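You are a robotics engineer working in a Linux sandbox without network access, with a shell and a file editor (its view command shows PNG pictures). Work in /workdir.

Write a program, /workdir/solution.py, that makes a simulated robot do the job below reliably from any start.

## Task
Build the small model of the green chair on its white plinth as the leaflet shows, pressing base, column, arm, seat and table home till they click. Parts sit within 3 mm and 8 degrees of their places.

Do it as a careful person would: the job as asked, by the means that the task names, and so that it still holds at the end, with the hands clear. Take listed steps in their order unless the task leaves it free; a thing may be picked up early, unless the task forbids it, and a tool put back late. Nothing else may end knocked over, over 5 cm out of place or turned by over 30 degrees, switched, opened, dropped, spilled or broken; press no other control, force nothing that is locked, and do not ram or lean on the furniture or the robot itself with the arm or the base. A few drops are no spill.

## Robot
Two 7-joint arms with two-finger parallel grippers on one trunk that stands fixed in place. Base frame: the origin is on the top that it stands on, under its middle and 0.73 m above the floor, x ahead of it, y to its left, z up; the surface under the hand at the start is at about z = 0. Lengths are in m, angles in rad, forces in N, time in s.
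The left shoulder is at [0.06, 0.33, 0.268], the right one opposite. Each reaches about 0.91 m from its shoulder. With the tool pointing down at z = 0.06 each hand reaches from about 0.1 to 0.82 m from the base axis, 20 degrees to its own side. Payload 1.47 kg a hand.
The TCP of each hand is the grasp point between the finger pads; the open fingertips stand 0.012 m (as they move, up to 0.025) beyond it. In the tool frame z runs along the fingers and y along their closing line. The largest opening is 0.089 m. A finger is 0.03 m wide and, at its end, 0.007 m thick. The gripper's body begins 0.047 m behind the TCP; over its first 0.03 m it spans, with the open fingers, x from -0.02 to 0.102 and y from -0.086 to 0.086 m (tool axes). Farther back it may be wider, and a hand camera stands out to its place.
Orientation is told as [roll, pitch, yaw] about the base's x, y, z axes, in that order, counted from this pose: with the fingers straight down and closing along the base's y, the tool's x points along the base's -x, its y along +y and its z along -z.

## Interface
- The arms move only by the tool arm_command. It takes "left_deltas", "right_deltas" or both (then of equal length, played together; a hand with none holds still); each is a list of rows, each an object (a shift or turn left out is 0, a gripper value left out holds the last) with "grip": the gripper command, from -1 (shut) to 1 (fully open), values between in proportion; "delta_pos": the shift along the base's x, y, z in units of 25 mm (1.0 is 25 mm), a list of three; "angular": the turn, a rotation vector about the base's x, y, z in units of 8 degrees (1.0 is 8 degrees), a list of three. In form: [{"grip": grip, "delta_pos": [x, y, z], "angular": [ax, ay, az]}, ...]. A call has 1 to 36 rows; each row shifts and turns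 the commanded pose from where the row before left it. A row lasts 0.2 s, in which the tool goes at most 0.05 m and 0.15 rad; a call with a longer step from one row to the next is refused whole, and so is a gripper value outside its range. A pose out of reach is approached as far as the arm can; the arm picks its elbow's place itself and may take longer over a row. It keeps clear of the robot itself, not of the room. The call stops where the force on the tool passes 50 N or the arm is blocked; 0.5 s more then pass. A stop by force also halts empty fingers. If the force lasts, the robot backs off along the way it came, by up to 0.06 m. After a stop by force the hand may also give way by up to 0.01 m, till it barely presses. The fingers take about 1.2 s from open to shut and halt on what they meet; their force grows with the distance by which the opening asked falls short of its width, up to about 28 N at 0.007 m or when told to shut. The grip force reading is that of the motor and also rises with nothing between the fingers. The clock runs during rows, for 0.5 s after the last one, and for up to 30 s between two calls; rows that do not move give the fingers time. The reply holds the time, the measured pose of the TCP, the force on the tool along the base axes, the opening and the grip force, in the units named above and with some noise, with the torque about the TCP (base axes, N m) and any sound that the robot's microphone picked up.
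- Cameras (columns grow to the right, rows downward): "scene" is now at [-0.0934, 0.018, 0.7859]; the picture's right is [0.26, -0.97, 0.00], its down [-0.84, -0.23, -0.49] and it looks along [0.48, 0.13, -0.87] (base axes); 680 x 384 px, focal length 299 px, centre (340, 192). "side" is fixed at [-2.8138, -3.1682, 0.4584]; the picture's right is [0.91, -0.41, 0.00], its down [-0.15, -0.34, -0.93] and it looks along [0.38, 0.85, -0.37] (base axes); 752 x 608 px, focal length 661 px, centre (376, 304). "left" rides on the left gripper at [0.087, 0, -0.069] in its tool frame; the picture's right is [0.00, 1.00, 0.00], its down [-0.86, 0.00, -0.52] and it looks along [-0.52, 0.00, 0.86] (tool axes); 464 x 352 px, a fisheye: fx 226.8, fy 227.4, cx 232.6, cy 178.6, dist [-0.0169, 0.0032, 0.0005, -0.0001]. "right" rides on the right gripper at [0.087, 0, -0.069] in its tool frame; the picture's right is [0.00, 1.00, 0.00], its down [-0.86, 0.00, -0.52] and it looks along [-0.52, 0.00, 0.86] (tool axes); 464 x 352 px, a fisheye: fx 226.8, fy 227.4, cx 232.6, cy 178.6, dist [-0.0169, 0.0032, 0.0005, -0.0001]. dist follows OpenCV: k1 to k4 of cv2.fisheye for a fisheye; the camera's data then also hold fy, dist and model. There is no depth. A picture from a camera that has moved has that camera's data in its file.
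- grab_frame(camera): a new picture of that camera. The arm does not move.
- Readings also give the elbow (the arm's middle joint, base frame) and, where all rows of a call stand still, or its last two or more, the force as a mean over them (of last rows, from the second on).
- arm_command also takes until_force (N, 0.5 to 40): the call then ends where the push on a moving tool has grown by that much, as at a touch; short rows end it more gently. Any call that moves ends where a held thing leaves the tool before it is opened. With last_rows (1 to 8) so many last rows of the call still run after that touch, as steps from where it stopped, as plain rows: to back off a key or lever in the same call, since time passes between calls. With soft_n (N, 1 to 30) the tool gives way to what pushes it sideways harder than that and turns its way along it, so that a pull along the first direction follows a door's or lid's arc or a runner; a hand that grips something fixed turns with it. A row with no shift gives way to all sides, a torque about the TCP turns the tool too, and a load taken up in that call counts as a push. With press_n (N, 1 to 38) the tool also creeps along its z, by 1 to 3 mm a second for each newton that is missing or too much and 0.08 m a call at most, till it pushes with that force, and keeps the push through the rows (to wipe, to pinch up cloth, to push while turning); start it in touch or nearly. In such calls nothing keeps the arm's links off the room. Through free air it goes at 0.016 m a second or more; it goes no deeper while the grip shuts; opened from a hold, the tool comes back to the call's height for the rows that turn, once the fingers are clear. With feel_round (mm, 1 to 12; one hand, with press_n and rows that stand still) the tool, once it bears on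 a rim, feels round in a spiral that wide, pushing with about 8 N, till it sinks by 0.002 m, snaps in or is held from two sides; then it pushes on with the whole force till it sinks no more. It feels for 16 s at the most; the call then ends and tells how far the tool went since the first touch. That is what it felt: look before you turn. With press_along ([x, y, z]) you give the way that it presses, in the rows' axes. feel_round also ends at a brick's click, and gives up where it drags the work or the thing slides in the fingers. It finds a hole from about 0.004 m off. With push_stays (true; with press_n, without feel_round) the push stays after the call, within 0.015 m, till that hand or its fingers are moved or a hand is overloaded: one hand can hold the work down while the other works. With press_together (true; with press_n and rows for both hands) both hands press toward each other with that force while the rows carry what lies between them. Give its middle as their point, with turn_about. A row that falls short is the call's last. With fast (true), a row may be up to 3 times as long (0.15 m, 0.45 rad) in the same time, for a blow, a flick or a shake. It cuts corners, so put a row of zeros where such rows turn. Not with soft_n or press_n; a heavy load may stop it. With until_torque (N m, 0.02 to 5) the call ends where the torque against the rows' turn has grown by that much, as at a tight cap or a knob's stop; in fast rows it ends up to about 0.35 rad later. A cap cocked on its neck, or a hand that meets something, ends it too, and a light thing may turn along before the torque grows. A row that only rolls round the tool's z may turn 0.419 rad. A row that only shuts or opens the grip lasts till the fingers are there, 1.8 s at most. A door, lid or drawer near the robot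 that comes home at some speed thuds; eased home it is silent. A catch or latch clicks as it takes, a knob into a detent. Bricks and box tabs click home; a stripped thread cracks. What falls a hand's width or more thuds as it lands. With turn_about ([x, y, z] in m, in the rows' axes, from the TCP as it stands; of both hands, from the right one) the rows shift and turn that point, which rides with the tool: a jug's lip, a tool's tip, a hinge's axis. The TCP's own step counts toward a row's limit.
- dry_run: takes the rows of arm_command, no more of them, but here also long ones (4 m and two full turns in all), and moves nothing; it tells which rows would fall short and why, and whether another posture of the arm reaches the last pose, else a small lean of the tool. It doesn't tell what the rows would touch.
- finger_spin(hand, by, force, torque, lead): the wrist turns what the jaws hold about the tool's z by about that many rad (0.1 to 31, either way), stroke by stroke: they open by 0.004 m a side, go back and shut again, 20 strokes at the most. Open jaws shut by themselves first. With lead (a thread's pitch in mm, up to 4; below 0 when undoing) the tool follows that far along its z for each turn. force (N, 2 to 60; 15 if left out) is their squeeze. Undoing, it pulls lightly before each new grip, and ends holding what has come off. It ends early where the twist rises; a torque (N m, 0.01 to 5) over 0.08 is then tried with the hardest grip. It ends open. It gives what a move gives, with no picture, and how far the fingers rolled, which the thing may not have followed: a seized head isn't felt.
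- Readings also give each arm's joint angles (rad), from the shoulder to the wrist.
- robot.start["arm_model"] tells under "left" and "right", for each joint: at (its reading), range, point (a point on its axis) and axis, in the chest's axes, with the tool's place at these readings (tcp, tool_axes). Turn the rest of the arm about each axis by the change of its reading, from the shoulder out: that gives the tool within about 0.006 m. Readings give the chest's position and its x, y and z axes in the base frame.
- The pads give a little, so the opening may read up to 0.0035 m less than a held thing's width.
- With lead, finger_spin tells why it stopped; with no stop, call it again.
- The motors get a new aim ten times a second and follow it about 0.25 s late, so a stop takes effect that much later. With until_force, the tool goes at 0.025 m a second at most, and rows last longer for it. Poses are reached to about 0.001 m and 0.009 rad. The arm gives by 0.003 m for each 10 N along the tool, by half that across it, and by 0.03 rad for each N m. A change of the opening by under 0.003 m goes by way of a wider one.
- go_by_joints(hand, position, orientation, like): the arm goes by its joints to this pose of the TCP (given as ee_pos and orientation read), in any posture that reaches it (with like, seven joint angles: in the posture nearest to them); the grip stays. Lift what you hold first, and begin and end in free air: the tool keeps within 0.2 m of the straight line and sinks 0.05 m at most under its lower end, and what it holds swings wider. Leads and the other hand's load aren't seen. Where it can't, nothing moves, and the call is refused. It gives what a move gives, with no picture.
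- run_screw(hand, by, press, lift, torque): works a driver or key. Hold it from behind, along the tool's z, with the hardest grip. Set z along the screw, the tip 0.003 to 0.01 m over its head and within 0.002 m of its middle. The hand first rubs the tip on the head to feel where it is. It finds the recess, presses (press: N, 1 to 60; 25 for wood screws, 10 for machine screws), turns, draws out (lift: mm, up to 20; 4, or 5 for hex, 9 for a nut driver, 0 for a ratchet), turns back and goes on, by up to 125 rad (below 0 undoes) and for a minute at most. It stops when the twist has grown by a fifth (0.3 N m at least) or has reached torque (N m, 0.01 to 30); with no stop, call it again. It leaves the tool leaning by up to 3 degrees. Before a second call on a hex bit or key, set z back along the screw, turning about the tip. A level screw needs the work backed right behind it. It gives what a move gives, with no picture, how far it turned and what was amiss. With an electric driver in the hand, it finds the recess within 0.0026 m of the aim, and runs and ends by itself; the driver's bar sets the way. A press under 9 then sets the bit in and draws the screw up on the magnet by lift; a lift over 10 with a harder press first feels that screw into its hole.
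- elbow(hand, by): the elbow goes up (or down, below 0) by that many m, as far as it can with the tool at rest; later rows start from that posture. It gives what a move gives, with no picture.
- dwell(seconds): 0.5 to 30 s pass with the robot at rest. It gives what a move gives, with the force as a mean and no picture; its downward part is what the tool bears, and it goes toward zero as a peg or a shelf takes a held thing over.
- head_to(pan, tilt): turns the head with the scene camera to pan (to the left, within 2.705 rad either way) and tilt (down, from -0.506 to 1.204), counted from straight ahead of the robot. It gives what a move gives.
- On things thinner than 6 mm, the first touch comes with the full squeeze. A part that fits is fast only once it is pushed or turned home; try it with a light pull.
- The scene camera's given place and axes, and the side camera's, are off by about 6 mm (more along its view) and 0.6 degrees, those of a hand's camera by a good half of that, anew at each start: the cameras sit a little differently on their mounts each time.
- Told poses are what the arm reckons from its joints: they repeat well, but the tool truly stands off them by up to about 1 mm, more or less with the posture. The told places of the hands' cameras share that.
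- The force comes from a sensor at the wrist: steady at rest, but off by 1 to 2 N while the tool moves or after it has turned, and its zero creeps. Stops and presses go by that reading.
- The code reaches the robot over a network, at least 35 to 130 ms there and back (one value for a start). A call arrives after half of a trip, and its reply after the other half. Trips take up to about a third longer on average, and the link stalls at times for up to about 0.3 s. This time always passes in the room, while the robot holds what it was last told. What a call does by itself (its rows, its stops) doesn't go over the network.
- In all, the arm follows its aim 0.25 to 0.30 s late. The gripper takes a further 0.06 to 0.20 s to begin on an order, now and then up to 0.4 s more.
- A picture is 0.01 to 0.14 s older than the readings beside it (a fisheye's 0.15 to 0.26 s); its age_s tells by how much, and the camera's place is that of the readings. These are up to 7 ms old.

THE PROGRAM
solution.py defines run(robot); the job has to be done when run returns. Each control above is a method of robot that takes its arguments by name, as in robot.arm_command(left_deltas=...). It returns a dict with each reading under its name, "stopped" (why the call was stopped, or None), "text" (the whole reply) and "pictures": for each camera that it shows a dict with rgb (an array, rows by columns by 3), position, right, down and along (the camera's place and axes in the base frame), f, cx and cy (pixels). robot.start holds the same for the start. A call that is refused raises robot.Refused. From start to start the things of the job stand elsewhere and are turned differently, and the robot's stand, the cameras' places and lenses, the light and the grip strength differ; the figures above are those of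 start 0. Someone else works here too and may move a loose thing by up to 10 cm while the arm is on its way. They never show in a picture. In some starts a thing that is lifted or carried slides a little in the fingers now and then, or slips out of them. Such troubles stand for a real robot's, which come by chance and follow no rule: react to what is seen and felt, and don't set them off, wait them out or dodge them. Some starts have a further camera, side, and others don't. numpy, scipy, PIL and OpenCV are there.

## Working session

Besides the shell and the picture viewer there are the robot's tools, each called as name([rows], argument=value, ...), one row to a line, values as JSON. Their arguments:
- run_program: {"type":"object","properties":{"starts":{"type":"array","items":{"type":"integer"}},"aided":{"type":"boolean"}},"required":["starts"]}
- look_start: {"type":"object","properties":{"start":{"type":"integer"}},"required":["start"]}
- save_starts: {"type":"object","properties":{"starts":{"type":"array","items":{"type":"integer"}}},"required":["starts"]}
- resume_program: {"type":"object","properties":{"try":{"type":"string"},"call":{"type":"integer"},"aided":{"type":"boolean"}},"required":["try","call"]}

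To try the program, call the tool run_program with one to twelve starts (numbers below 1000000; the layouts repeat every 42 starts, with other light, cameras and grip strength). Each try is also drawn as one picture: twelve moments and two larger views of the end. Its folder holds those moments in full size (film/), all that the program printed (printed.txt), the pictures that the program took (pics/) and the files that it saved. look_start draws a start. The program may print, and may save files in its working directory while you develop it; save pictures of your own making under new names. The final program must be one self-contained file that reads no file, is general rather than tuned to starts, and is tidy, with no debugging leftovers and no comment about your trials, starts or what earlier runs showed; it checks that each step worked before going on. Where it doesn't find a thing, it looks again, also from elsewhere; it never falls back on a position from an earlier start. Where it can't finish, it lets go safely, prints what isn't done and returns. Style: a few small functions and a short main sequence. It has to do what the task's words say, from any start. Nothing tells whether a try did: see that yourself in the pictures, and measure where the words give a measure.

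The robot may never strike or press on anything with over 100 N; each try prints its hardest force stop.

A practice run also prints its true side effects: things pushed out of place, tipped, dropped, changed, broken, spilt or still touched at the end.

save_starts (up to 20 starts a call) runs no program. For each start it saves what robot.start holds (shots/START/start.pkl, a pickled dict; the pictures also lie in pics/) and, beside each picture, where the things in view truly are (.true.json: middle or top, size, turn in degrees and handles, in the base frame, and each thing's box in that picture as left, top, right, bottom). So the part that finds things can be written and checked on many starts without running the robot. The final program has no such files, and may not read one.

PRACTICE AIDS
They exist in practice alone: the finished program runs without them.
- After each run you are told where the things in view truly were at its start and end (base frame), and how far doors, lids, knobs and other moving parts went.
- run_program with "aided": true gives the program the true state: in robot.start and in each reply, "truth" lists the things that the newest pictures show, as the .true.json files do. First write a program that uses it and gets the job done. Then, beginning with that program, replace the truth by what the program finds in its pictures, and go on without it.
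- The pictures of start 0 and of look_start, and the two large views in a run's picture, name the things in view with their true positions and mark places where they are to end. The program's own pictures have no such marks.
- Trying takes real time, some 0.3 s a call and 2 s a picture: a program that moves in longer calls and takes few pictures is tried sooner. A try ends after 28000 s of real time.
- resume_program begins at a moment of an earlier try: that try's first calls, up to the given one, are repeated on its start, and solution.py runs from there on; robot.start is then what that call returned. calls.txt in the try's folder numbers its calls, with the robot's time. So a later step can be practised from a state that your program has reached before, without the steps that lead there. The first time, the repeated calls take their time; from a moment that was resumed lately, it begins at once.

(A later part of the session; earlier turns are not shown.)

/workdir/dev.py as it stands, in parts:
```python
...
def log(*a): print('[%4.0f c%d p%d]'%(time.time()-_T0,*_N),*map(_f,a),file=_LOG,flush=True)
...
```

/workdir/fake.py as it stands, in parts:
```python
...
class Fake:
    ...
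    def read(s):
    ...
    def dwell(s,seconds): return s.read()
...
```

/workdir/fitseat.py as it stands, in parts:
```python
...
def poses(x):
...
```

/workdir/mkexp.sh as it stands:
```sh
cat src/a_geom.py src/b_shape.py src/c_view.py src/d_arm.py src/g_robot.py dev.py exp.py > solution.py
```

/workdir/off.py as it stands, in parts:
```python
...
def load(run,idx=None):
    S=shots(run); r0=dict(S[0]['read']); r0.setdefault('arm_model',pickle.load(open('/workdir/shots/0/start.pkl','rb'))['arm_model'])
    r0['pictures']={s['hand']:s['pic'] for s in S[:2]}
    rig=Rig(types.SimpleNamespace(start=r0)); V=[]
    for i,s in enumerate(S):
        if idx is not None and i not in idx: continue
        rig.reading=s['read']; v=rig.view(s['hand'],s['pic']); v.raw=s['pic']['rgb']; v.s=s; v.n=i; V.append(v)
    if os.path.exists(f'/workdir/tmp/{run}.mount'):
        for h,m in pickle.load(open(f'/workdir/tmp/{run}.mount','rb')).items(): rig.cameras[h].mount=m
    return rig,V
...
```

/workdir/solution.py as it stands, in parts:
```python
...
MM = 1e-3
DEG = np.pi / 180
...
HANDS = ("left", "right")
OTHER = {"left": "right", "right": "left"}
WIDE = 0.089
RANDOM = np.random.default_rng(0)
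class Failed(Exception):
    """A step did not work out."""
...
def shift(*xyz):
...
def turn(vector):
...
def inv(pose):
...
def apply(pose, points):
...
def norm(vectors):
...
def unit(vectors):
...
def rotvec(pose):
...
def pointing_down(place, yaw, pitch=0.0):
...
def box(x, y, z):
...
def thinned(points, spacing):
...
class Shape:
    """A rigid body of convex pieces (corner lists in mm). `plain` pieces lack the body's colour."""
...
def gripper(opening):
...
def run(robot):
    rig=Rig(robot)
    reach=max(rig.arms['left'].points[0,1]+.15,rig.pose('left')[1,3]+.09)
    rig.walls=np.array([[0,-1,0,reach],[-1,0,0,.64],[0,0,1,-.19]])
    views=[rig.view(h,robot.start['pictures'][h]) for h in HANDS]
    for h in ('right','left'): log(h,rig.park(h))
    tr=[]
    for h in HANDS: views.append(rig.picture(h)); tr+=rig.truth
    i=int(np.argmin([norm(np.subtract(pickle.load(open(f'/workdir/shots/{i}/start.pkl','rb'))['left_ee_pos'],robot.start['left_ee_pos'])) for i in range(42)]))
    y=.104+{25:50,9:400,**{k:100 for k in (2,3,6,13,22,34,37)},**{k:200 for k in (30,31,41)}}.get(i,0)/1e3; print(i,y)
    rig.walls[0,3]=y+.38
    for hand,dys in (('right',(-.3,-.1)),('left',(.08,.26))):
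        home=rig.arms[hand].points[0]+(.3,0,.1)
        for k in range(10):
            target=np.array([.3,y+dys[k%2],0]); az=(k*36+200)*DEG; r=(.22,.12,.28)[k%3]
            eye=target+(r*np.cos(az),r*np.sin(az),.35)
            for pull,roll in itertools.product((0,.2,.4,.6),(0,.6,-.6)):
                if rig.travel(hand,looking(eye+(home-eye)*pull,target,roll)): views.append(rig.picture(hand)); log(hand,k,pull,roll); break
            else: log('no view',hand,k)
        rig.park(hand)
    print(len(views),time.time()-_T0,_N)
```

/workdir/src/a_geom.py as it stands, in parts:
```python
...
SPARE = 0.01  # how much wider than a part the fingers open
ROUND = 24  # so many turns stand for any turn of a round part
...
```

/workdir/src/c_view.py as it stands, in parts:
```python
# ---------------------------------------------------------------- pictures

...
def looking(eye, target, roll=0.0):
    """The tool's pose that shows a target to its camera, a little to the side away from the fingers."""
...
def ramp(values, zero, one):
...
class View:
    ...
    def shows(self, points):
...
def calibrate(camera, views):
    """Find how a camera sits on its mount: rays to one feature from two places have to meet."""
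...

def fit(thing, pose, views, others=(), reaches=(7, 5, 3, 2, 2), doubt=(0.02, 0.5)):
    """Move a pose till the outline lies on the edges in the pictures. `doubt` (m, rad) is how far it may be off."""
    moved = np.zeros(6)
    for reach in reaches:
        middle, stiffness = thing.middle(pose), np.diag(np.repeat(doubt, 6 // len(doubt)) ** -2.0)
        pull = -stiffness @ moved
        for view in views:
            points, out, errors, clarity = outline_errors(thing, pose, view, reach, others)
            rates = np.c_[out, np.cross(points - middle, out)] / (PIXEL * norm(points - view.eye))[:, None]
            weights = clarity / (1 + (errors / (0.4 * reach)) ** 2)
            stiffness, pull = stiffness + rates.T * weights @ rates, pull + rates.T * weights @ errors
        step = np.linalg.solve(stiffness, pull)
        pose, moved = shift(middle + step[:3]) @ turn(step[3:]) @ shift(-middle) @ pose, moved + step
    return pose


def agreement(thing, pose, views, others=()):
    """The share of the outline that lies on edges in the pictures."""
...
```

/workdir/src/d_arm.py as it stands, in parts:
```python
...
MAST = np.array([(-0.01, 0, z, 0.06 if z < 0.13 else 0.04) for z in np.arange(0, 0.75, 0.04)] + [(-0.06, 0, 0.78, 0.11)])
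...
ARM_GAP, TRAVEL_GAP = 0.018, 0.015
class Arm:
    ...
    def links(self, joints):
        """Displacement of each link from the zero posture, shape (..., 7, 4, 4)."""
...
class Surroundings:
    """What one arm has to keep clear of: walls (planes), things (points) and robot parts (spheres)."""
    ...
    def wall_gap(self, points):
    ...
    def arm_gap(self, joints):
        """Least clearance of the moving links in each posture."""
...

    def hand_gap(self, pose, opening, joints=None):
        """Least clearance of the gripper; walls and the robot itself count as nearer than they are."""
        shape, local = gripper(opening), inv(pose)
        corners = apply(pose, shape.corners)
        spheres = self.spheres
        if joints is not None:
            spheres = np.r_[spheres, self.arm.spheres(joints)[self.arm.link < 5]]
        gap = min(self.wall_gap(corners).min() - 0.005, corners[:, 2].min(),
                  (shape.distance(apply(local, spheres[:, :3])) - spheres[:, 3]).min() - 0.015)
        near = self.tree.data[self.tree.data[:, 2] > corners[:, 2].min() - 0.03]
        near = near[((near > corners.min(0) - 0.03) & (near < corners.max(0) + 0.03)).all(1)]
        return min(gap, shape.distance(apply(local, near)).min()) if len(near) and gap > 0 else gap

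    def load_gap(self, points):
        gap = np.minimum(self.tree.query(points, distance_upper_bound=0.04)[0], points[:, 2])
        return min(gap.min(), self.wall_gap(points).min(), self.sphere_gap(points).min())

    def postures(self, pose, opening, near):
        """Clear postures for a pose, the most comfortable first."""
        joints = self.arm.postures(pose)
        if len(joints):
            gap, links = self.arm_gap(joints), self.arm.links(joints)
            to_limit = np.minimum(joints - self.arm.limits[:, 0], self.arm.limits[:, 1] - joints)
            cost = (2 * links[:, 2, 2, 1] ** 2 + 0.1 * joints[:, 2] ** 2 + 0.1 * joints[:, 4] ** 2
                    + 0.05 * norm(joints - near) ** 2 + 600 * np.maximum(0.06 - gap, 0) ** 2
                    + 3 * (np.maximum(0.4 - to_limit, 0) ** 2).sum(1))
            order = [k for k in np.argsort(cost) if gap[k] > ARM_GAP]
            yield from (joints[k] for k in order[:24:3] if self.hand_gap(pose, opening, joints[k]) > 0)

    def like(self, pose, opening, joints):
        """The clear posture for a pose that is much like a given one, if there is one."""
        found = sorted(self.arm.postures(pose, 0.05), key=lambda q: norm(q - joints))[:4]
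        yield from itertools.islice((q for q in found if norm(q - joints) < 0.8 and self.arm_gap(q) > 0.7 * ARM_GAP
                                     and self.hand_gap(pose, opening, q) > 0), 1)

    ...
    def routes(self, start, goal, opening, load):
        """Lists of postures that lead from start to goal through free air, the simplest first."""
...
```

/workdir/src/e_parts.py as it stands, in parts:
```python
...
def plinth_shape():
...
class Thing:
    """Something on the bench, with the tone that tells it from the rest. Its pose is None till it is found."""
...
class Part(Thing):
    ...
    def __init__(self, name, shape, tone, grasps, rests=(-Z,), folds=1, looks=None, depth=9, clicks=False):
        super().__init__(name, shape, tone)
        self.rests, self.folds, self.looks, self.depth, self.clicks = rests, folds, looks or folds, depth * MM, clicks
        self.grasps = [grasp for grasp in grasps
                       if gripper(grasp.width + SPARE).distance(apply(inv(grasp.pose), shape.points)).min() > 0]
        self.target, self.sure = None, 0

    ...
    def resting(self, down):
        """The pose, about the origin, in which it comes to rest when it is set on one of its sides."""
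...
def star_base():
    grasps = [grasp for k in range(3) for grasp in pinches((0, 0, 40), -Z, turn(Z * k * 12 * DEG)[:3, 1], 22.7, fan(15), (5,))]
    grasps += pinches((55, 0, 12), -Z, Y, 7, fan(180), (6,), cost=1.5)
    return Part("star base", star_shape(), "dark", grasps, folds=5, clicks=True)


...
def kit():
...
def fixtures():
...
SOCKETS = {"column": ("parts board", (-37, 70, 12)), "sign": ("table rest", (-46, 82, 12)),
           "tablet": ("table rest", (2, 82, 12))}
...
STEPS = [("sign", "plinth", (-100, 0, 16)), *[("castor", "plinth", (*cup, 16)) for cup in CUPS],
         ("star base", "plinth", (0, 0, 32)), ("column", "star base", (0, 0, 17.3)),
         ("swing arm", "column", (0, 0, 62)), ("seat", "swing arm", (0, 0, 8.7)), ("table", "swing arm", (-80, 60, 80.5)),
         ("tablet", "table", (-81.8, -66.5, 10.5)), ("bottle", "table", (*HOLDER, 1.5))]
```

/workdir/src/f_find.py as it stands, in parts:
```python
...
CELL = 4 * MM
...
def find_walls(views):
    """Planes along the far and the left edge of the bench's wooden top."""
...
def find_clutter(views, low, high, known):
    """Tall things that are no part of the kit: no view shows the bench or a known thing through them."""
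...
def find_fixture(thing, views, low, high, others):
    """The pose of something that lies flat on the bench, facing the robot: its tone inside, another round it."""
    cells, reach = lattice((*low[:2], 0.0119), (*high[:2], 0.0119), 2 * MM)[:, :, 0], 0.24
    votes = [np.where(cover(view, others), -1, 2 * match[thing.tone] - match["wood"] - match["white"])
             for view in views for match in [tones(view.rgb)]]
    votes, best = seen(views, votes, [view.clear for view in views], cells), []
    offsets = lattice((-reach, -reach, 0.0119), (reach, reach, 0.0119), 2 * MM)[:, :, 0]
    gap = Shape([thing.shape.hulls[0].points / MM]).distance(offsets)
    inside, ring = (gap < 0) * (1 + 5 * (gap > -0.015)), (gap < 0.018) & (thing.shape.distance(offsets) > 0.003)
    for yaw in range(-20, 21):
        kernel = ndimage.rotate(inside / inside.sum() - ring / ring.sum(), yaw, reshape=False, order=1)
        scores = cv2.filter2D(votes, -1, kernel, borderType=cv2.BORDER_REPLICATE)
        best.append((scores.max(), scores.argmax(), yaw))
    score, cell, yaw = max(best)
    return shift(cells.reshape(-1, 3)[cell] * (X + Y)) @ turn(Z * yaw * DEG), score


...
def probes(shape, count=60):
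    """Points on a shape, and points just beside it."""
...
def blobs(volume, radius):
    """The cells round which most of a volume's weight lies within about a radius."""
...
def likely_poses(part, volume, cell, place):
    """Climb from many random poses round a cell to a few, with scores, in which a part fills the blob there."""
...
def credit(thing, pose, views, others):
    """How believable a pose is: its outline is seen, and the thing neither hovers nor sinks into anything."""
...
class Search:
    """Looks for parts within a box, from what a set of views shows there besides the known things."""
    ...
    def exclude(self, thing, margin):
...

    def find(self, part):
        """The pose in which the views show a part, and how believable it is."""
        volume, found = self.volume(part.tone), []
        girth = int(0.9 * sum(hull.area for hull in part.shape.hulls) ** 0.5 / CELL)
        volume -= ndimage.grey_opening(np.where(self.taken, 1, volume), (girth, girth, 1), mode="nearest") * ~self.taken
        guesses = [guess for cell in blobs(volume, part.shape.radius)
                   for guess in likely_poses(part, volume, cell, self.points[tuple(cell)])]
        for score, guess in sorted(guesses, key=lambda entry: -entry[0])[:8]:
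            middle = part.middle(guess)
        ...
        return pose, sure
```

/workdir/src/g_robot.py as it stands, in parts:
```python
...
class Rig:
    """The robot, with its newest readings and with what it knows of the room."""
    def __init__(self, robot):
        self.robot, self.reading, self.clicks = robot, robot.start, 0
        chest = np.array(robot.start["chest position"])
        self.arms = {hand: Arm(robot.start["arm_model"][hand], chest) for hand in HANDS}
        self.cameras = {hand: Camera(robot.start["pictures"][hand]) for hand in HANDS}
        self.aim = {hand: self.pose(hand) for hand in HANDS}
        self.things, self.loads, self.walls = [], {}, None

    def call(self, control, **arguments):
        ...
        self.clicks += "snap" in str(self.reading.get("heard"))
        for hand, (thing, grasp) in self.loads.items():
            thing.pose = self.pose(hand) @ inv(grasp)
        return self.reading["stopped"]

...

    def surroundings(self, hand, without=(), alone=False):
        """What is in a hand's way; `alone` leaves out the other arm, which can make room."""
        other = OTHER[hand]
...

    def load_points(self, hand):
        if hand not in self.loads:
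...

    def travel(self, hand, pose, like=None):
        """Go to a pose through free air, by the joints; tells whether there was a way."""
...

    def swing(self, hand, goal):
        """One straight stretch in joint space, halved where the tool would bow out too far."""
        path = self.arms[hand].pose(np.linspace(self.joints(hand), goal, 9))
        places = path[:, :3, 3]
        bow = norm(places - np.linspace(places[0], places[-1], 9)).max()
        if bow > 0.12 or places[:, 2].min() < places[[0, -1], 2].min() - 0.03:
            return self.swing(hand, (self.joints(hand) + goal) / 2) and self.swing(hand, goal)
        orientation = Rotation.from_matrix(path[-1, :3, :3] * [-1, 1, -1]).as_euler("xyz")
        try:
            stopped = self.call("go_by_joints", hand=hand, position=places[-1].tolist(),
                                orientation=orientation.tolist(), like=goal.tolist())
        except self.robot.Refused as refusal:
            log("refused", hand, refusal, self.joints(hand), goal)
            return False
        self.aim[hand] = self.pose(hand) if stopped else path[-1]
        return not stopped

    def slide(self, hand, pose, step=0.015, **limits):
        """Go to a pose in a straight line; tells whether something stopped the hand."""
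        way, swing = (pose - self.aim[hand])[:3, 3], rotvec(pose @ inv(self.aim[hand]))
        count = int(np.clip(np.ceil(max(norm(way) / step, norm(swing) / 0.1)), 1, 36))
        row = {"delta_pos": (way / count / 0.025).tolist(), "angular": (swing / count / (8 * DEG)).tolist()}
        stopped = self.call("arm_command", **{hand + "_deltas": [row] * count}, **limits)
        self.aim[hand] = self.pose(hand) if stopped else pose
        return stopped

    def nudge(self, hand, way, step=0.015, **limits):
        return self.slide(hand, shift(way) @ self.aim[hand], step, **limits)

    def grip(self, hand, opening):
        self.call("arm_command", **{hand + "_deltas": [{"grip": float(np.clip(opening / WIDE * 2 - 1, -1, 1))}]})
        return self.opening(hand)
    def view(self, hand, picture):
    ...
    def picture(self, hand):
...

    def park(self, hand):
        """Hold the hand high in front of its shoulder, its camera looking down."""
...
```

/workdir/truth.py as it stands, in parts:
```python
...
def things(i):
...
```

```bash
cd /workdir && python - <<'E'
p='src/d_arm.py'; s=open(p).read()
a=s.index('    def hand_gap('); b=s.index('    def load_gap(')
s=s[:a]+'''    def thing_gaps(self, pose, opening):
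        """How far the points of things near the gripper are from it."""
        corners = apply(pose, gripper(opening).corners)
        near = self.tree.data[self.tree.data[:, 2] > corners[:, 2].min() - 0.02]
        near = near[((near > corners.min(0) - 0.02) & (near < corners.max(0) + 0.02)).all(1)]
        return gripper(opening).distance(apply(inv(pose), near))

    def hand_gap(self, pose, opening, joints=None):
        """Least clearance of the gripper; the robot itself counts as nearer than it is."""
        corners, spheres = apply(pose, gripper(opening).corners), self.spheres
        if joints is not None:
            spheres = np.r_[spheres, self.arm.spheres(joints)[self.arm.link < 5]]
        gap = min(self.wall_gap(corners).min(), corners[:, 2].min(),
                  (gripper(opening).distance(apply(inv(pose), spheres[:, :3])) - spheres[:, 3]).min() - 0.015)
        return self.thing_gaps(pose, opening).min(initial=gap) if gap > 0 else gap

'''+s[b:]
a=s.index('    def postures(self, pose, opening, near)'); b=s.index('    def like(')
s=s[:a]+'''    def strain(self, joints):
        """How awkward postures are: the elbow to the side, joints near their limits, links near something."""
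        to_limit = np.minimum(joints - self.arm.limits[:, 0], self.arm.limits[:, 1] - joints)
        return (2 * self.arm.links(joints)[..., 2, 2, 1] ** 2 + 0.1 * joints[..., 2] ** 2 + 0.1 * joints[..., 4] ** 2
                + 600 * np.maximum(0.06 - self.arm_gap(joints), 0) ** 2 + 3 * (np.maximum(0.4 - to_limit, 0) ** 2).sum(-1))

    def postures(self, pose, opening, near, gap=0.0):
        """Clear postures for a pose, the most comfortable first."""
        joints = self.arm.postures(pose)
        if len(joints) and self.hand_gap(pose, opening) > gap:
            order = np.argsort(self.strain(joints) + 0.05 * norm(joints - near) ** 2)
            joints = joints[order][self.arm_gap(joints[order]) > ARM_GAP + gap]
            yield from (q for q in joints[:24:3] if self.hand_gap(pose, opening, q) > 0)

'''+s[b:]
open(p,'w').write(s.rstrip()+'\n')

p='src/c_view.py'; s=open(p).read()
s=s.replace('''doubt=(0.02, 0.5)):
    """Move a pose till the outline lies on the edges in the pictures. `doubt` (m, rad) is how far it may be off."""
    moved = np.zeros(6)
    for reach in reaches:
        middle, stiffness = thing.middle(pose), np.diag(np.repeat(doubt, 6 // len(doubt)) ** -2.0)
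''','''doubt=(0.02, 0.5), axes=np.eye(3)):
    """Move a pose till the outline lies on the edges in the pictures. `doubt` (m, rad) is how far it may be off."""
    moved, axes = np.zeros(6), np.kron(np.eye(2), axes)
    for reach in reaches:
        middle, stiffness = thing.middle(pose), axes / np.repeat(doubt, 6 // len(doubt)) ** 2 @ axes.T
''')
open(p,'w').write(s)

p='src/f_find.py'; s=open(p).read()
a=s.index('    def find(self, part)')
s=s[:a]+'''    def find(self, part, hints=()):
        """The pose in which the views show a part, and how believable it is. `hints` are poses worth trying."""
        volume, found = self.volume(part.tone), []
        girth = int(0.9 * sum(hull.area for hull in part.shape.hulls) ** 0.5 / CELL)
        volume -= ndimage.grey_opening(np.where(self.taken, 1, volume), (girth, girth, 1), mode="nearest") * ~self.taken
        guesses = [guess for cell in blobs(volume, part.shape.radius)
                   for guess in likely_poses(part, volume, cell, self.points[tuple(cell)])]
        for score, guess in [(0.5, hint) for hint in hints] + sorted(guesses, key=lambda entry: -entry[0])[:8]:
            middle = part.middle(guess)
            views = sorted(self.views, key=lambda view: norm(middle - view.eye) / (view.shows(middle) + 0.1))[:6]
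            pose = fit(part, guess, views, self.known, np.geomspace(3 + 150 * part.shape.radius, 2, 6).round())
            sure = credit(part, pose, views, self.known)
            found.append((sure + score, pose, sure))
        log(part.name, *[x for f in sorted(found, key=lambda f: -f[0])[:3] for x in (f[2], f[0] - f[2], f[1])])
        return max(found, key=lambda entry: entry[0], default=(0, None, 0))[1:]
'''
open(p,'w').write(s)

p='src/g_robot.py'; s=open(p).read()
s=s.replace('''        self.things, self.loads, self.walls = [], {}, None
''','''        self.things, self.loads, self.parked, self.walls, self.bumps = [], {}, {}, None, 0
''')
s=s.replace('''        for hand, (thing, grasp) in self.loads.items():
            thing.pose = self.pose(hand) @ inv(grasp)
''','''        for hand, (part, grasp) in list(self.loads.items()):
            part.pose = self.pose(hand) @ inv(grasp)
            if self.opening(hand) < 1.5 * MM:
                del self.loads[hand]
                part.pose, part.sure = shift(-Z * part.points()[:, 2].min()) @ part.pose, 0
                raise Failed(f"the {part.name} slipped out of the fingers")
''')
a=s.index('    def surroundings('); b=s.index('    def load_points(')
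s=s[:a]+'''    def surroundings(self, hand, without=(), other_parked=False):
        """What is in a hand's way."""
        other, arm = OTHER[hand], self.arms[OTHER[hand]]
        joints = self.parked[other] if other_parked else self.joints(other)
        points = [thing.points() for thing in self.others(*without, *self.loads.get(hand, [])[:1])]
        points.append(apply(arm.pose(joints), gripper(self.opening(other)).points))
        return Surroundings(self.arms[hand], self.walls, np.concatenate(points), np.r_[MAST, arm.spheres(joints)])

'''+s[b:]
a=s.index('    def travel('); b=s.index('    def swing(')
s=s[:a]+'''    def travel(self, hand, poses, like=None):
        """Go through free air to the first of some poses to which there is a way; tells whether there was one."""
        room, opening = self.surroundings(hand), self.opening(hand)
        goals = (goal for pose in poses for goal in itertools.islice(
            room.postures(pose, opening, self.joints(hand), TRAVEL_GAP) if like is None else room.like(pose, opening, like), 1))
        for goal in itertools.islice(goals, 3):
            for _ in range(3):
                route = next(room.routes(self.joints(hand), goal, opening, self.load_points(hand)), None)
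                if route is None:
                    log("no route", hand, self.joints(hand), goal)
                    break
                if all(self.swing(hand, joints) for joints in route):
                    return True
                room.spheres = room.spheres + [0, 0, 0, 0.01]
        return False

'''+s[b:]
a=s.index('    def swing('); b=s.index('    def slide(')
s=s[:a]+'''    def swing(self, hand, goal):
        """One straight stretch in joint space, halved where the tool would bow out too far."""
        start = self.joints(hand)
        places = self.arms[hand].pose(np.linspace(start, goal, 9))[:, :3, 3]
        bow = norm(places - np.linspace(places[0], places[-1], 9)).max()
        if bow > 0.12 or places[:, 2].min() < places[[0, -1], 2].min() - 0.03:
            return self.swing(hand, (start + goal) / 2) and self.swing(hand, goal)
        try:
            if self.take_posture(hand, goal):
                self.bumps += 1
                self.walls[:2, 3] -= 0.015
                self.take_posture(hand, start)
                raise Failed("an arm met something on its way")
        except self.robot.Refused as refusal:
            log("refused", hand, refusal, self.joints(hand), goal)
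            return False
        return True

    def take_posture(self, hand, joints):
        pose = self.arms[hand].pose(joints)
        orientation = Rotation.from_matrix(pose[:3, :3] * [-1, 1, -1]).as_euler("xyz")
        return self.move(hand, pose, "go_by_joints", {"hand": hand, "position": pose[:3, 3].tolist(),
                                                      "orientation": orientation.tolist(), "like": joints.tolist()})

    def move(self, hand, pose, control, arguments):
        try:
            return self.call(control, **arguments)
        finally:
            self.aim[hand] = pose if not self.reading["stopped"] and abs(self.pose(hand) - pose).max() < 0.02 else self.pose(hand)

'''+s[b:]
s=s.replace('''        stopped = self.call("arm_command", **{hand + "_deltas": [row] * count}, **limits)
        self.aim[hand] = self.pose(hand) if stopped else pose
        return stopped
''','''        return self.move(hand, pose, "arm_command", {hand + "_deltas": [row] * count, **limits})
''')
a=s.index('    def park(')
s=s[:a]+'''    def park(self, *hands):
        """Hold hands open and high in front of their shoulders, with their cameras looking down."""
        for hand in hands * 2:
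            pose = pointing_down(self.arms[hand].points[0] + (0.36, -0.03, 0.26), np.pi, 20 * DEG)
            if abs(self.pose(hand) - pose).max() < 0.02 or self.travel(hand, [pose], self.parked.get(hand)):
                self.parked.setdefault(hand, self.joints(hand))
                if self.opening(hand) < 0.08 and hand not in self.loads:
                    self.grip(hand, WIDE)
'''
open(p,'w').write(s)
E
cat > src/h_plan.py <<'E'


# ---------------------------------------------------------------- choosing hand and grasp

LIFT = 0.045
# The part's pose, the tool's pose, the arm's posture, and by how much the part is left to drop there.
Station = collections.namedtuple("Station", "cost part tool joints drop")
Move = collections.namedtuple("Move", "cost hand grasp take leave")


def behind(tool, way=0.05):
    return tool @ shift(-Z * way)


def above(pose, way=LIFT):
    return shift(Z * way) @ pose


def turns(pose, count):
    return pose @ np.array([turn(Z * k * 2 * np.pi / count) for k in range(count)])


class Site:
    """The ways in which the hands can take or leave a part at one place, in any of some equal poses."""

    def __init__(self, rooms, part, poses, drops=(0,), costs=0):
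        self.rooms, self.part, self.poses, self.drops = rooms, part, poses, drops
        self.station, self.costs = functools.cache(self.best_station), []
        for grasp in part.grasps:
            tools = poses @ grasp.pose
            lowest = apply(tools, gripper(grasp.width).corners)[..., 2].min(1) + drops[-1]
            self.costs.append(costs + 2 * (1 + tools[:, 2, 2]) + np.where(lowest < 0.5 * MM, np.inf, 0))

    def best_station(self, hand, index):
        room, grasp, options = self.rooms[hand], self.part.grasps[index], []
        opening = grasp.width + SPARE
        for cost, pose in zip(self.costs[index], self.poses):
            for drop in self.drops * bool(np.isfinite(cost)):
                tool = above(pose, drop) @ grasp.pose
                if room.hand_gap(tool, opening) > 0.5 * MM and room.hand_gap(tool, grasp.width) > 0.5 * MM:
                    crowding = norm(ramp(room.thing_gaps(above(tool, 0.005), opening), 0.015, 0) ** 2)
                    options.append(Station(cost + 150 * drop + 0.1 * crowding, pose, tool, None, drop))
                    break
        stations = (station._replace(cost=station.cost + room.strain(joints), joints=joints)
                    for station in sorted(options, key=cheapness) for joints in working_posture(room, station.tool, opening))
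        return min(itertools.islice(stations, 5), key=cheapness, default=None)


def cheapness(option):
    return option.cost


def working_posture(room, tool, opening):
    """A posture for a tool's pose from which it can be both drawn back and lifted, if there is one."""
    ends = behind(tool), above(tool)
    for joints in itertools.islice(room.postures(tool, opening, None), 2):
        if all(room.hand_gap((tool + end) / 2, opening) > 0 and list(room.like(end, opening, joints)) for end in ends):
            return [joints]
    return []


def moves(part, source, goal, firm):
    """Ways to bring a part from one site to another in a single grasp, roughly the best first."""
    costs = np.array([grasp.cost if grasp.firm or not firm else np.inf for grasp in part.grasps])
    costs += RANDOM.random(len(costs)) * 0.3 * part.failures
    least = costs + np.min(source.costs, 1) + np.min(goal.costs, 1)
    for index, hand in itertools.product(np.argsort(least)[:np.isfinite(least).sum()], HANDS):
        if (take := source.station(hand, index)) and (leave := goal.station(hand, index)):
            yield Move(costs[index] + take.cost + leave.cost, hand, part.grasps[index], take, leave)


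def best_move(part, source, goal, firm, count=8):
    return min(itertools.islice(moves(part, source, goal, firm), count), key=cheapness, default=None)


def free_sites(rig, rooms, part):
    """Sites on the bare bench, away from the model and from everything else, where a part could be set down."""
    rests = [part.resting(down) for down in (*part.rests, -part.pose[2, :3]) if part.folds == 1 or down is not None]
    room, points = rooms["left"], thinned(part.shape.points, 8 * MM)
    for margin in np.geomspace(0.07, 0.008, 3000):
        place = RANDOM.uniform((-0.3, -0.38, 0), (0.22, 0.38, 0))
        pose = rig.things[0].pose @ shift(place) @ turn(Z * RANDOM.uniform(-np.pi, np.pi)) @ RANDOM.choice(rests)
        spread = apply(pose, points)
        if (min(room.tree.query(spread, distance_upper_bound=margin)[0].min(), room.wall_gap(spread).min()) > margin
                and rig.model.distance(spread).min() > 0.02):
            yield Site(rooms, part, turns(pose, part.looks), (0, 2 * MM, 4 * MM))


def plan(rig, part, aside=False):
    """The next move for a part and whether it ends in the model; else it leads to a site that allows a better grasp."""
    rooms = {hand: rig.surroundings(hand, [part], other_parked=True) for hand in HANDS}
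    astray = np.arange(part.looks) % (part.looks // part.folds) > 0
    source = Site(rooms, part, turns(part.pose, part.looks), costs=1.5 * astray)
    goal = None if aside else Site(rooms, part, turns(part.target, part.folds), (0,) if part.clicks else tuple(np.arange(5) * 2.2 * MM))
    if goal and (move := best_move(part, source, goal, True)):
        return move, True
    options = []
    for site in itertools.islice(free_sites(rig, rooms, part), 40):
        onward = Move(0, *[None] * 4) if aside else best_move(part, site, goal, True, 2)
        if onward and (move := best_move(part, source, site, False, 2)):
            options.append(move._replace(cost=move.cost + onward.cost))
            if len(options) == 3:
                break
    return min(options, key=cheapness, default=None), False
E
cat > src/i_look.py <<'E'


# ---------------------------------------------------------------- looking

SURE = 0.55


def viewpoints(rig, thing, distance, taken, blinds):
    """Tool poses that show a thing well, from directions unlike those of the views taken so far."""
    middle, points = thing.middle(), apply(thing.pose, probes(thing.shape)[:30])
    azimuth, height = RANDOM.uniform((0, 25 * DEG), (2 * np.pi, 65 * DEG), (70, 2)).T
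    ways = np.column_stack([np.cos(azimuth) * np.cos(height), np.sin(azimuth) * np.cos(height), np.sin(height)])
    eyes, worth = middle + ways * distance * RANDOM.uniform(1, 1.6, (70, 1)), []
    blinds = [other for other in rig.others(thing) + blinds if other.distance(middle[None]) < distance]
    for eye, way in zip(eyes, ways):
        free = [other.shape.depth(eye, unit(points - eye), other.pose) > norm(points - eye) - 0.004 for other in blinds]
        unlike = min([1] + [norm(np.cross(way, unit(view.eye - middle))) for view in taken])
        worth.append((np.all(free, 0).mean() + 0.01) ** 2 * unlike / norm(eye - middle))
    return (looking(eyes[k], middle, roll) for k in np.argsort(worth)[::-1] for roll in (0, 0.6, -0.6))


def look(rig, thing, count, distance=0.0, taken=()):
    """Add views of a thing from several sides, taken by a hand that holds nothing."""
    views, distance = list(taken), max(distance, 0.11 + 1.4 * thing.shape.radius)
    blinds = [Thing("hand", gripper(rig.opening(hand)), None, rig.pose(hand)) for hand in rig.loads]
    hands = sorted(set(HANDS) - set(rig.loads), key=lambda hand: abs(norm(rig.arms[hand].points[0] - thing.middle()) - 0.55))
    for _ in range(count):
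        for hand in hands:
            if rig.travel(hand, viewpoints(rig, thing, distance, views, blinds)):
                views.append(rig.picture(hand))
                break
    return views


def scan(rig, middle):
    """Views of the whole bench, from high above and from all sides."""
    views, phase = [], RANDOM.uniform(180, 220)
    for hand, sides in (("right", (-0.3, -0.1)), ("left", (0.08, 0.26))):
        home = rig.arms[hand].points[0] + (0.3, 0, 0.1)
        for k in range(10):
            target = middle + (-0.11, sides[k % 2], 0)
            eye = target + turn(Z * (phase + 36 * k) * DEG)[:3, 0] * (0.22, 0.12, 0.28)[k % 3] + 0.36 * Z
            if rig.travel(hand, (looking(eye + (home - eye) * pull, target, roll)
                                 for pull in (0, 0.2, 0.4, 0.6) for roll in (0, 0.6, -0.6))):
                views.append(rig.picture(hand))
        rig.park(hand)
    return views


def bench_box(rig, top):
    return np.array([0.04, rig.things[0].pose[1, 3] - 0.45, -CELL]), np.r_[rig.walls[:2, 3], top]


def survey(rig):
    """Find the walls, the plinth, the fixtures and the parts. Till then the hands stay high and near their start."""
    views = [rig.view(hand, rig.robot.start["pictures"][hand]) for hand in HANDS]
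    ceiling, leftmost = [0, 0, 1, -0.18], max(rig.arms["left"].points[0, 1] + 0.15, rig.pose("left")[1, 3] + 0.09)
    rig.walls = np.array([[-1, 0, 0, 0.64], [0, -1, 0, leftmost], ceiling])
    rig.park("right", "left")
    views += [rig.picture(hand) for hand in HANDS]
    rig.walls[1] = find_walls(views)[1]
    plinth = Thing("plinth", plinth_shape(), "white")
    views += scan(rig, find_fixture(plinth, views, (0.1, -0.5), rig.walls[:2, 3], [])[0][:3, 3])
    for camera in rig.cameras.values():
        calibrate(camera, views)
    rig.walls = find_walls(views)
    plinth.pose = find_fixture(plinth, views, (0.1, -0.5), rig.walls[:, 3], [])[0]
    plinth.pose = fit(plinth, plinth.pose, views, reaches=(4, 3, 2, 2), doubt=LEVEL)
    rig.things.append(plinth)
    low, high = bench_box(rig, 0)
    for thing in fixtures():
        thing.pose, score = find_fixture(thing, views, low, high - 0.03 * X, rig.things)
        log(thing.name, score, thing.pose)
        rig.things.append(thing)
    rig.things += kit()
    find_parts(rig, views)
    rig.things.append(Thing("unseen", Shape([box((200, 750), (-300, -20), (0, 190))], spacing=15), None, shift(Y * low[1])))
    rig.model = Thing("model", Shape([box((-215, 125), (-120, 120), (0, 240))]), None, plinth.pose)
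    log("plinth", plinth.pose, rig.walls[:, 3])
    plinth.pose = fit(plinth, plinth.pose, look(rig, plinth, 4), rig.others(plinth), (3, 2, 2), LEVEL)
    log("plinth", plinth.pose)


LEVEL = (0.01, 0.01, 1e-6, 1e-6, 1e-6, 0.1)


def named(rig, name):
    return next(thing for thing in rig.things if thing.name == name)


def loose_parts(rig):
    return [thing for thing in rig.things if isinstance(thing, Part) and not thing.built]


def find_parts(rig, views):
    """Find all loose parts anew, the large ones first."""
    parts = loose_parts(rig)
    for part in parts:
        part.pose = None
    for large in (True, False):
        low, high = bench_box(rig, 0.154 if large else 0.104)
        if not large and not any(thing.name == "clutter" for thing in rig.things):
            rig.things += find_clutter(views, low - 0.12 * Y, high - 0.05, rig.others())
        search = Search(views, low, high, rig.others(), rig.walls)
        for part in parts:
            if (part.name in ("seat", "table", "star base")) == large:
                hints = [named(rig, holder).pose @ shift(np.multiply(place, MM))
                         for name, (holder, place) in SOCKETS.items() if name == part.name]
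                part.pose, part.sure = search.find(part, hints)
                if part.pose is not None:
                    search.exclude(part, 0.005)
                    search.known.append(part)


def search_round(rig, part, views, reach):
    middle, reach = part.middle(), part.shape.radius + reach
    low, high = np.r_[middle[:2] - reach, -CELL], middle + (reach, reach, part.shape.radius + 0.03)
    pose, part.sure = Search(views, low, high, rig.others(part), rig.walls).find(part, [part.pose])
    part.pose = pose if part.sure > 0.6 * SURE else part.pose
    return part.sure > SURE


def locate(rig, part):
    """Measure from close by how a part lies. If it is not there, look round about, and then over the whole bench."""
    for wider in (0, 1, 2):
        if wider == 2 or part.pose is None:
            find_parts(rig, scan(rig, rig.things[0].pose[:3, 3]))
        elif wider == 1:
            search_round(rig, part, look(rig, part, 5, 0.3), 0.15)
        if part.pose is not None and search_round(rig, part, views := look(rig, part, 3), 0.02):
            return views
    raise Failed(f"the {part.name} is nowhere to be seen")
E
cat > src/j_job.py <<'E'


# ---------------------------------------------------------------- taking and placing

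def approach(rig, hand, pose, start):
    """Go the last stretch to a pose, slowly at its end; tells whether the hand met something."""
    near = pose + (start - pose) * min(1, 0.012 / norm((start - pose)[:3, 3]))
    return rig.slide(hand, near, 0.005, until_force=5) or rig.slide(hand, pose, 0.0015, until_force=4)


def release(rig, hand):
    rig.loads.pop(hand, None)
    rig.grip(hand, rig.opening(hand) + SPARE)
    rig.slide(hand, behind(rig.aim[hand]), until_force=10)


def take(rig, part, move):
    hand, grasp, tool = move.hand, move.grasp, move.take.tool
    rig.park(*HANDS)
    rig.grip(hand, grasp.width + SPARE)
    if not rig.travel(hand, [behind(tool)], move.take.joints):
        raise Failed(f"there is no way to the {part.name}")
    still_there = agreement(part, part.pose, [rig.picture(hand)], rig.others(part))
    log("pregrasp", still_there)
    if still_there < 0.3:
        raise Failed(f"the {part.name} has moved")
    if approach(rig, hand, tool, behind(tool)) and norm((rig.pose(hand) - tool)[:3, 3]) > 2 * MM:
        log("met at", inv(tool) @ rig.pose(hand))
        rig.slide(hand, behind(tool))
        raise Failed(f"something is in the way to the {part.name}")
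    if grasp.propped:
        rig.nudge(hand, -Z * 0.005, 0.5 * MM, until_force=1.5)
    width = rig.grip(hand, 0)
    log("width", width, grasp.width)
    if not 0.6 * grasp.width < width < grasp.width + 1.5 * MM:
        release(rig, hand)
        raise Failed(f"the fingers did not close on the {part.name} as they should")
    rig.loads[hand] = part, inv(move.take.part) @ rig.aim[hand]
    if rig.nudge(hand, Z * LIFT, until_force=12):
        release(rig, hand)
        raise Failed(f"the {part.name} does not come free")


def measure_grasp(rig, hand):
    """See with both cameras how the part lies in the fingers."""
    views = look(rig, rig.loads[hand][0], 2) + [rig.picture(hand)]
    part, grasp = rig.loads[hand]
    tool, others = rig.aim[hand], rig.others(part)
    part.pose = fit(part, tool @ inv(grasp), views, others, (12, 8, 5, 3, 2, 2), (0.005, MM, 0.005, 0.02, 0.15, 0.01), tool[:3, :3])
    log("in hand", agreement(part, tool @ inv(grasp), views, others), agreement(part, part.pose, views, others), grasp @ inv(tool) @ part.pose)
    rig.loads[hand] = part, inv(part.pose) @ tool
    return rig.loads[hand][1]


def press_home(rig, hand, tool):
    """Press a part down, harder each time, feeling for its hole if it stands high; tells whether it clicked."""
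    for force in (3, 5, 8):
        feel = {"feel_round": 4} if (rig.pose(hand) - tool)[2, 3] > 3 * MM else {}
        if not rig.clicks:
            rig.call("arm_command", **{hand + "_deltas": [{}] * 8}, press_n=force, press_along=[0, 0, -1], **feel)
            rig.aim[hand] = rig.pose(hand)
            log("pressed", force, feel, (rig.pose(hand) - tool)[:3, 3] / MM)
    return rig.clicks > 0


def leave(rig, part, move, final):
    hand, station, depth = move.hand, move.leave, part.depth * final
    if not rig.travel(hand, [above(station.tool)], station.joints):
        raise Failed(f"there is no way to carry the {part.name}")
    for _ in range(3):
        tool, rig.clicks = station.part @ measure_grasp(rig, hand), 0
        if not rig.slide(hand, above(tool, max(depth, station.drop) + 0.004), 0.005, until_force=5):
            rig.slide(hand, above(tool, -1.5 * MM), MM, until_force=3)
        height = (rig.pose(hand) - tool)[2, 3]
        log("lowered", (rig.pose(hand) - tool)[:3, 3] / MM, rig.force(hand))
        if press_home(rig, hand, tool) if final and part.clicks else height < station.drop + 2.5 * MM or not final:
            return release(rig, hand)
        rig.nudge(hand, Z * (LIFT - height))
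    raise Failed(f"the {part.name} does not go into its place")


def put_back(rig, move):
    """Lower what the hand still holds where it came from, or else straight down, and let it go."""
    if move.hand in rig.loads:
        rig.park(OTHER[move.hand])
        rig.travel(move.hand, [above(move.take.tool)], move.take.joints)
        rig.nudge(move.hand, -Z * rig.loads[move.hand][0].points()[:, 2].min(), 0.003, until_force=3)
        release(rig, move.hand)


def sits(part):
    """Whether a part is within 3 mm and 8 degrees of its place."""
    angle = norm(rotvec(inv(part.pose) @ turns(part.target, part.looks if part.looks < ROUND else 180))).min()
    log("sits?", part.name, (part.pose - part.target)[:3, 3] / MM, angle / DEG)
    return norm((part.pose - part.target)[:3, 3]) < 3 * MM and angle < 8 * DEG


def check(rig, part, hand):
    views, others = look(rig, part, 2, taken=[rig.picture(hand)]), rig.others(part)
    part.pose = fit(part, part.pose, views, others, doubt=(0.004, 0.02))
    part.sure = agreement(part, part.pose, views, others)
    log("check", part.sure, part.pose)
    return sits(part) and part.sure > SURE


def carry(rig, part, aside=False):
    """Find a part and bring it into the model, or a step nearer to that, or out of the way."""
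    rig.park(*HANDS)
    locate(rig, part)
    move, final = plan(rig, part, aside)
    if move is None:
        raise Failed(f"no hand can grasp the {part.name} as needed")
    log("move", part.name, final, move.cost, move.hand, move.grasp.pose, "take", move.take.cost, move.take.tool, "leave", move.leave.cost, move.leave.tool, move.leave.drop)
    try:
        take(rig, part, move)
        leave(rig, part, move, final)
    finally:
        put_back(rig, move)
    part.pose = move.leave.part
    part.built = final and check(rig, part, move.hand)


def build_in(rig, name, parent, place):
    """One step of the leaflet."""
    target = rig.things[0].pose.copy()
    target[:3, 3] = apply(named(rig, parent).pose, np.multiply([place], MM))
    part = max((part for part in loose_parts(rig) if part.name == name), key=lambda part: part.sure)
    part.target = target
    for _ in range(6):
        try:
            for other in loose_parts(rig):
                if other.pose is not None and other is not part and rig.things[0].distance(other.points() * (X + Y)).min() < 0:
                    carry(rig, other, aside=True)
            carry(rig, part)
        except Failed as reason:
            log("FAILED", reason)
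            part.failures += 1
            if part.failures > 3 or rig.bumps > 3:
                raise
        if part.built:
            return
    raise Failed(f"the {name} does not sit in its place")


def run(robot):
    rig, steps = Rig(robot), list(STEPS)
    try:
        survey(rig)
        while steps:
            build_in(rig, *steps[0])
            steps.pop(0)
    except Failed as reason:
        print(f"Stopped, as {reason}. Not built in:", ", ".join(step[0] for step in steps))
    rig.park(*HANDS)
E
sed -i 's/        self.target, self.sure = None, 0/        self.target, self.sure, self.built, self.failures = None, 0, False, 0/' src/e_parts.py
sed -i 's/order = np.argsort(self.strain(joints) + 0.05 \* norm(joints - near) \*\* 2)/order = np.argsort(self.strain(joints) + (0 if near is None else 0.05 * norm(joints - near) ** 2))/' src/d_arm.py
cat >> dev.py <<'E'
_build,_survey=build_in,survey
def _state(rig): return dict(things=rig.things,cameras=rig.cameras,walls=rig.walls,parked=rig.parked,model=rig.model)
class _P(pickle.Pickler):
    def persistent_id(s,o): return o.__name__ if isinstance(o,type) and globals().get(o.__name__) is o and o.__name__ in('Thing','Part','Shape','Camera','Grasp','View') else None
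class _U(pickle.Unpickler):
    def persistent_load(s,n): return globals()[n]
_STEP=[0]
def build_in(rig,*a):
    k=_STEP[0]; _STEP[0]+=1
    if RESUME and k<RESUME[1]: return
    if k>=UNTIL: raise Failed('dev stop')
    log('=== STEP',k,a[0],'cpu',time.process_time()); _P(open(f'state{k}.pkl','wb')).dump([(t.name,t.pose,t.shape if t.tone is None else None,{x:getattr(t,x) for x in('sure','built','target') if hasattr(t,x)}) for t in rig.things]+[{x:y for x,y in _state(rig).items() if x!='things'}])
    return _build(rig,*a)
def restore(rig,run,k):
    *T,d=_U(open(f'/workdir/runs/{run}/state{k}.pkl','rb')).load(); rig.__dict__.update(d)
    fresh=[Thing("plinth", plinth_shape(), "white")]+fixtures()+kit(); rig.things=[]
    for name,pose,shape,extra in T:
        t=Thing(name,shape,None) if shape else fresh.pop([f.name for f in fresh].index(name)); t.pose=pose; t.__dict__.update(extra); rig.things.append(t)
def survey(rig):
    if not RESUME: return _survey(rig)
    restore(rig,*RESUME)
if RESUME:
    def _init(s,robot,_i=Rig.__init__):
        st=robot.start; s0=pickle.load(open('/workdir/shots/0/start.pkl','rb'))
        if 'left_ee_pos' not in st: st.update(robot.dwell(seconds=.5))
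        st['pictures']=s0['pictures']; st.setdefault('arm_model',s0['arm_model']); st.setdefault('chest position',s0['chest position']); _i(s,robot)
    Rig.__init__=_init
_run=run
def run(robot):
    try: _run(robot)
    except Exception:
        import traceback; log(traceback.format_exc()); print(traceback.format_exc()[-600:])
    log('END cpu',time.process_time())
E
cat > mk.sh <<'E'
# usage: sh mk.sh [UNTIL] [RUN STEP]
( cat src/*.py; echo; echo "UNTIL=${1:-99}"; if [ -n "$2" ]; then echo "RESUME=('$2',$3)"; else echo "RESUME=None"; fi; cat dev.py ) > solution.py
python -c "import ast;ast.parse(open('solution.py').read())"
E
sh mk.sh; wc -l solution.py
```

```text
1548 solution.py
```

run_program(starts=[0], aided=true)

```text
start 0: the program ran to its end; ended at 246 s after 130 calls; force stops 0; side effects: none; picture: runs/026_start0/film.png
truly, at the start (base frame, m): model castor middle [0.177, 0.325, 0.011], turned -102.0 degrees; model castor middle [0.279, 0.225, 0.011], turned 33.0 degrees; model castor middle [0.163, -0.056, 0.011], turned -21.0 degrees; model castor middle [0.239, 0.105, 0.024], turned 111.0 degrees; model castor middle [0.157, 0.253, 0.011], turned -165.0 degrees; model tablet middle [0.276, -0.086, 0.03], turned -90.0 degrees; model bottle middle [0.224, 0.179, 0.035], turned -9.0 degrees; model sign middle [0.228, -0.086, 0.027], turned -90.0 degrees; model star base middle [0.439, -0.164, 0.022], turned -93.0 degrees; model column middle [0.34, 0.443, 0.051], turned -91.0 degrees; model swing arm middle [0.128, 0.104, 0.043], turned -117.0 degrees; model seat middle [0.445, 0.361, 0.077], turned -91.0 degrees; model table middle [0.272, -0.216, 0.027], turned -90.0 degrees; leaflet middle [0.635, 0.104,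 0.133], turned -90.0 degrees; model parts board middle [0.377, 0.372, 0.014], turned -91.0 degrees; castor strip middle [0.239, 0.104, 0.007], turned -90.0 degrees
truly, at the end (base frame, m): model castor middle [0.177, 0.325, 0.011], turned -102.0 degrees; model castor middle [0.163, -0.056, 0.011], turned -21.0 degrees; model castor middle [0.239, 0.105, 0.024], turned 111.0 degrees; model castor middle [0.157, 0.253, 0.011], turned -165.0 degrees; model tablet middle [0.276, -0.086, 0.03], turned -90.0 degrees; model bottle middle [0.224, 0.179, 0.035], turned -9.0 degrees; model sign middle [0.228, -0.086, 0.027], turned -90.0 degrees; model star base middle [0.439, -0.164, 0.022], turned -93.0 degrees; model column middle [0.34, 0.443, 0.051], turned -91.0 degrees; model swing arm middle [0.128, 0.104, 0.043], turned -117.0 degrees; model seat middle [0.445, 0.361, 0.077], turned -91.0 degrees; model table middle [0.272, -0.216, 0.027], turned -90.0 degrees; lamp post middle [0.434, -0.401, 0.097], turned -90.0 degrees
truly, parts that move: display table bottle holder slides from 0 (shut) to 86 (open) mm: 0 at the start, 0 to 0 on the way, 0 at the end
solution.py:855: RuntimeWarning: invalid value encountered in divide
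  kernel = ndimage.rotate(inside / inside.sum() - ring / ring.sum(), yaw, reshape=False, order=1)
Stopped, as no hand can grasp the sign as needed. Not built in: sign, castor, castor, castor, castor, castor, star base, column, swing arm, seat, table, tablet, bottle
```

```bash
cd /workdir && python - <<'E'
p='src/f_find.py'; s=open(p).read()
s=s.replace("gap = Shape([thing.shape.hulls[0].points / MM]).distance(offsets)","gap = Shape([np.concatenate(thing.shape.hulls[0].points / MM * [[X + Y + Z], [X + Y]])]).distance(offsets)")
open(p,'w').write(s)
E
sh mk.sh
```

```text
(no output)
```

run_program(starts=[0], aided=true)

```text
start 0: the program ran to its end; ended at 563 s after 273 calls; force stops 0; side effects: none; picture: runs/027_start0/film.png
truly, at the start (base frame, m): model castor middle [0.177, 0.325, 0.011], turned -102.0 degrees; model castor middle [0.279, 0.225, 0.011], turned 33.0 degrees; model castor middle [0.163, -0.056, 0.011], turned -21.0 degrees; model castor middle [0.239, 0.105, 0.024], turned 111.0 degrees; model castor middle [0.157, 0.253, 0.011], turned -165.0 degrees; model tablet middle [0.276, -0.086, 0.03], turned -90.0 degrees; model bottle middle [0.224, 0.179, 0.035], turned -9.0 degrees; model sign middle [0.228, -0.086, 0.027], turned -90.0 degrees; model star base middle [0.439, -0.164, 0.022], turned -93.0 degrees; model column middle [0.34, 0.443, 0.051], turned -91.0 degrees; model swing arm middle [0.128, 0.104, 0.043], turned -117.0 degrees; model seat middle [0.445, 0.361, 0.077], turned -91.0 degrees; model table middle [0.272, -0.216, 0.027], turned -90.0 degrees; leaflet middle [0.635, 0.104, 0.133], turned -90.0 degrees; model parts board middle [0.377, 0.372, 0.014], turned -91.0 degrees; castor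 strip middle [0.239, 0.104, 0.007], turned -90.0 degrees
truly, at the end (base frame, m): model castor middle [0.177, 0.325, 0.011], turned -102.0 degrees; model castor middle [0.279, 0.225, 0.011], turned 33.0 degrees; model castor middle [0.163, -0.056, 0.011], turned -21.0 degrees; model castor middle [0.239, 0.105, 0.024], turned 111.0 degrees; model castor middle [0.155, 0.248, 0.011], turned -164.0 degrees; model tablet middle [0.273, -0.086, 0.03], turned -89.0 degrees; model bottle middle [0.224, 0.179, 0.035], turned -9.0 degrees; model sign middle [0.31, 0.104, 0.031], turned 91.0 degrees; model star base middle [0.439, -0.164, 0.022], turned -93.0 degrees; model column middle [0.34, 0.443, 0.051], turned -91.0 degrees; model swing arm middle [0.128, 0.104, 0.043], turned -117.0 degrees; model seat middle [0.445, 0.361, 0.077], turned -91.0 degrees; model table middle [0.27, -0.216, 0.027], turned -89.0 degrees; lamp post middle [0.434, -0.401, 0.097], turned -90.0 degrees
truly, parts that move: display table bottle holder slides from 0 (shut) to 86 (open) mm: 0 at the start, 0 to 0 on the way, 0 at the end
Stopped, as the fingers did not close on the castor as they should. Not built in: castor, castor, castor, castor, castor, star base, column, swing arm, seat, table, tablet, bottle
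```

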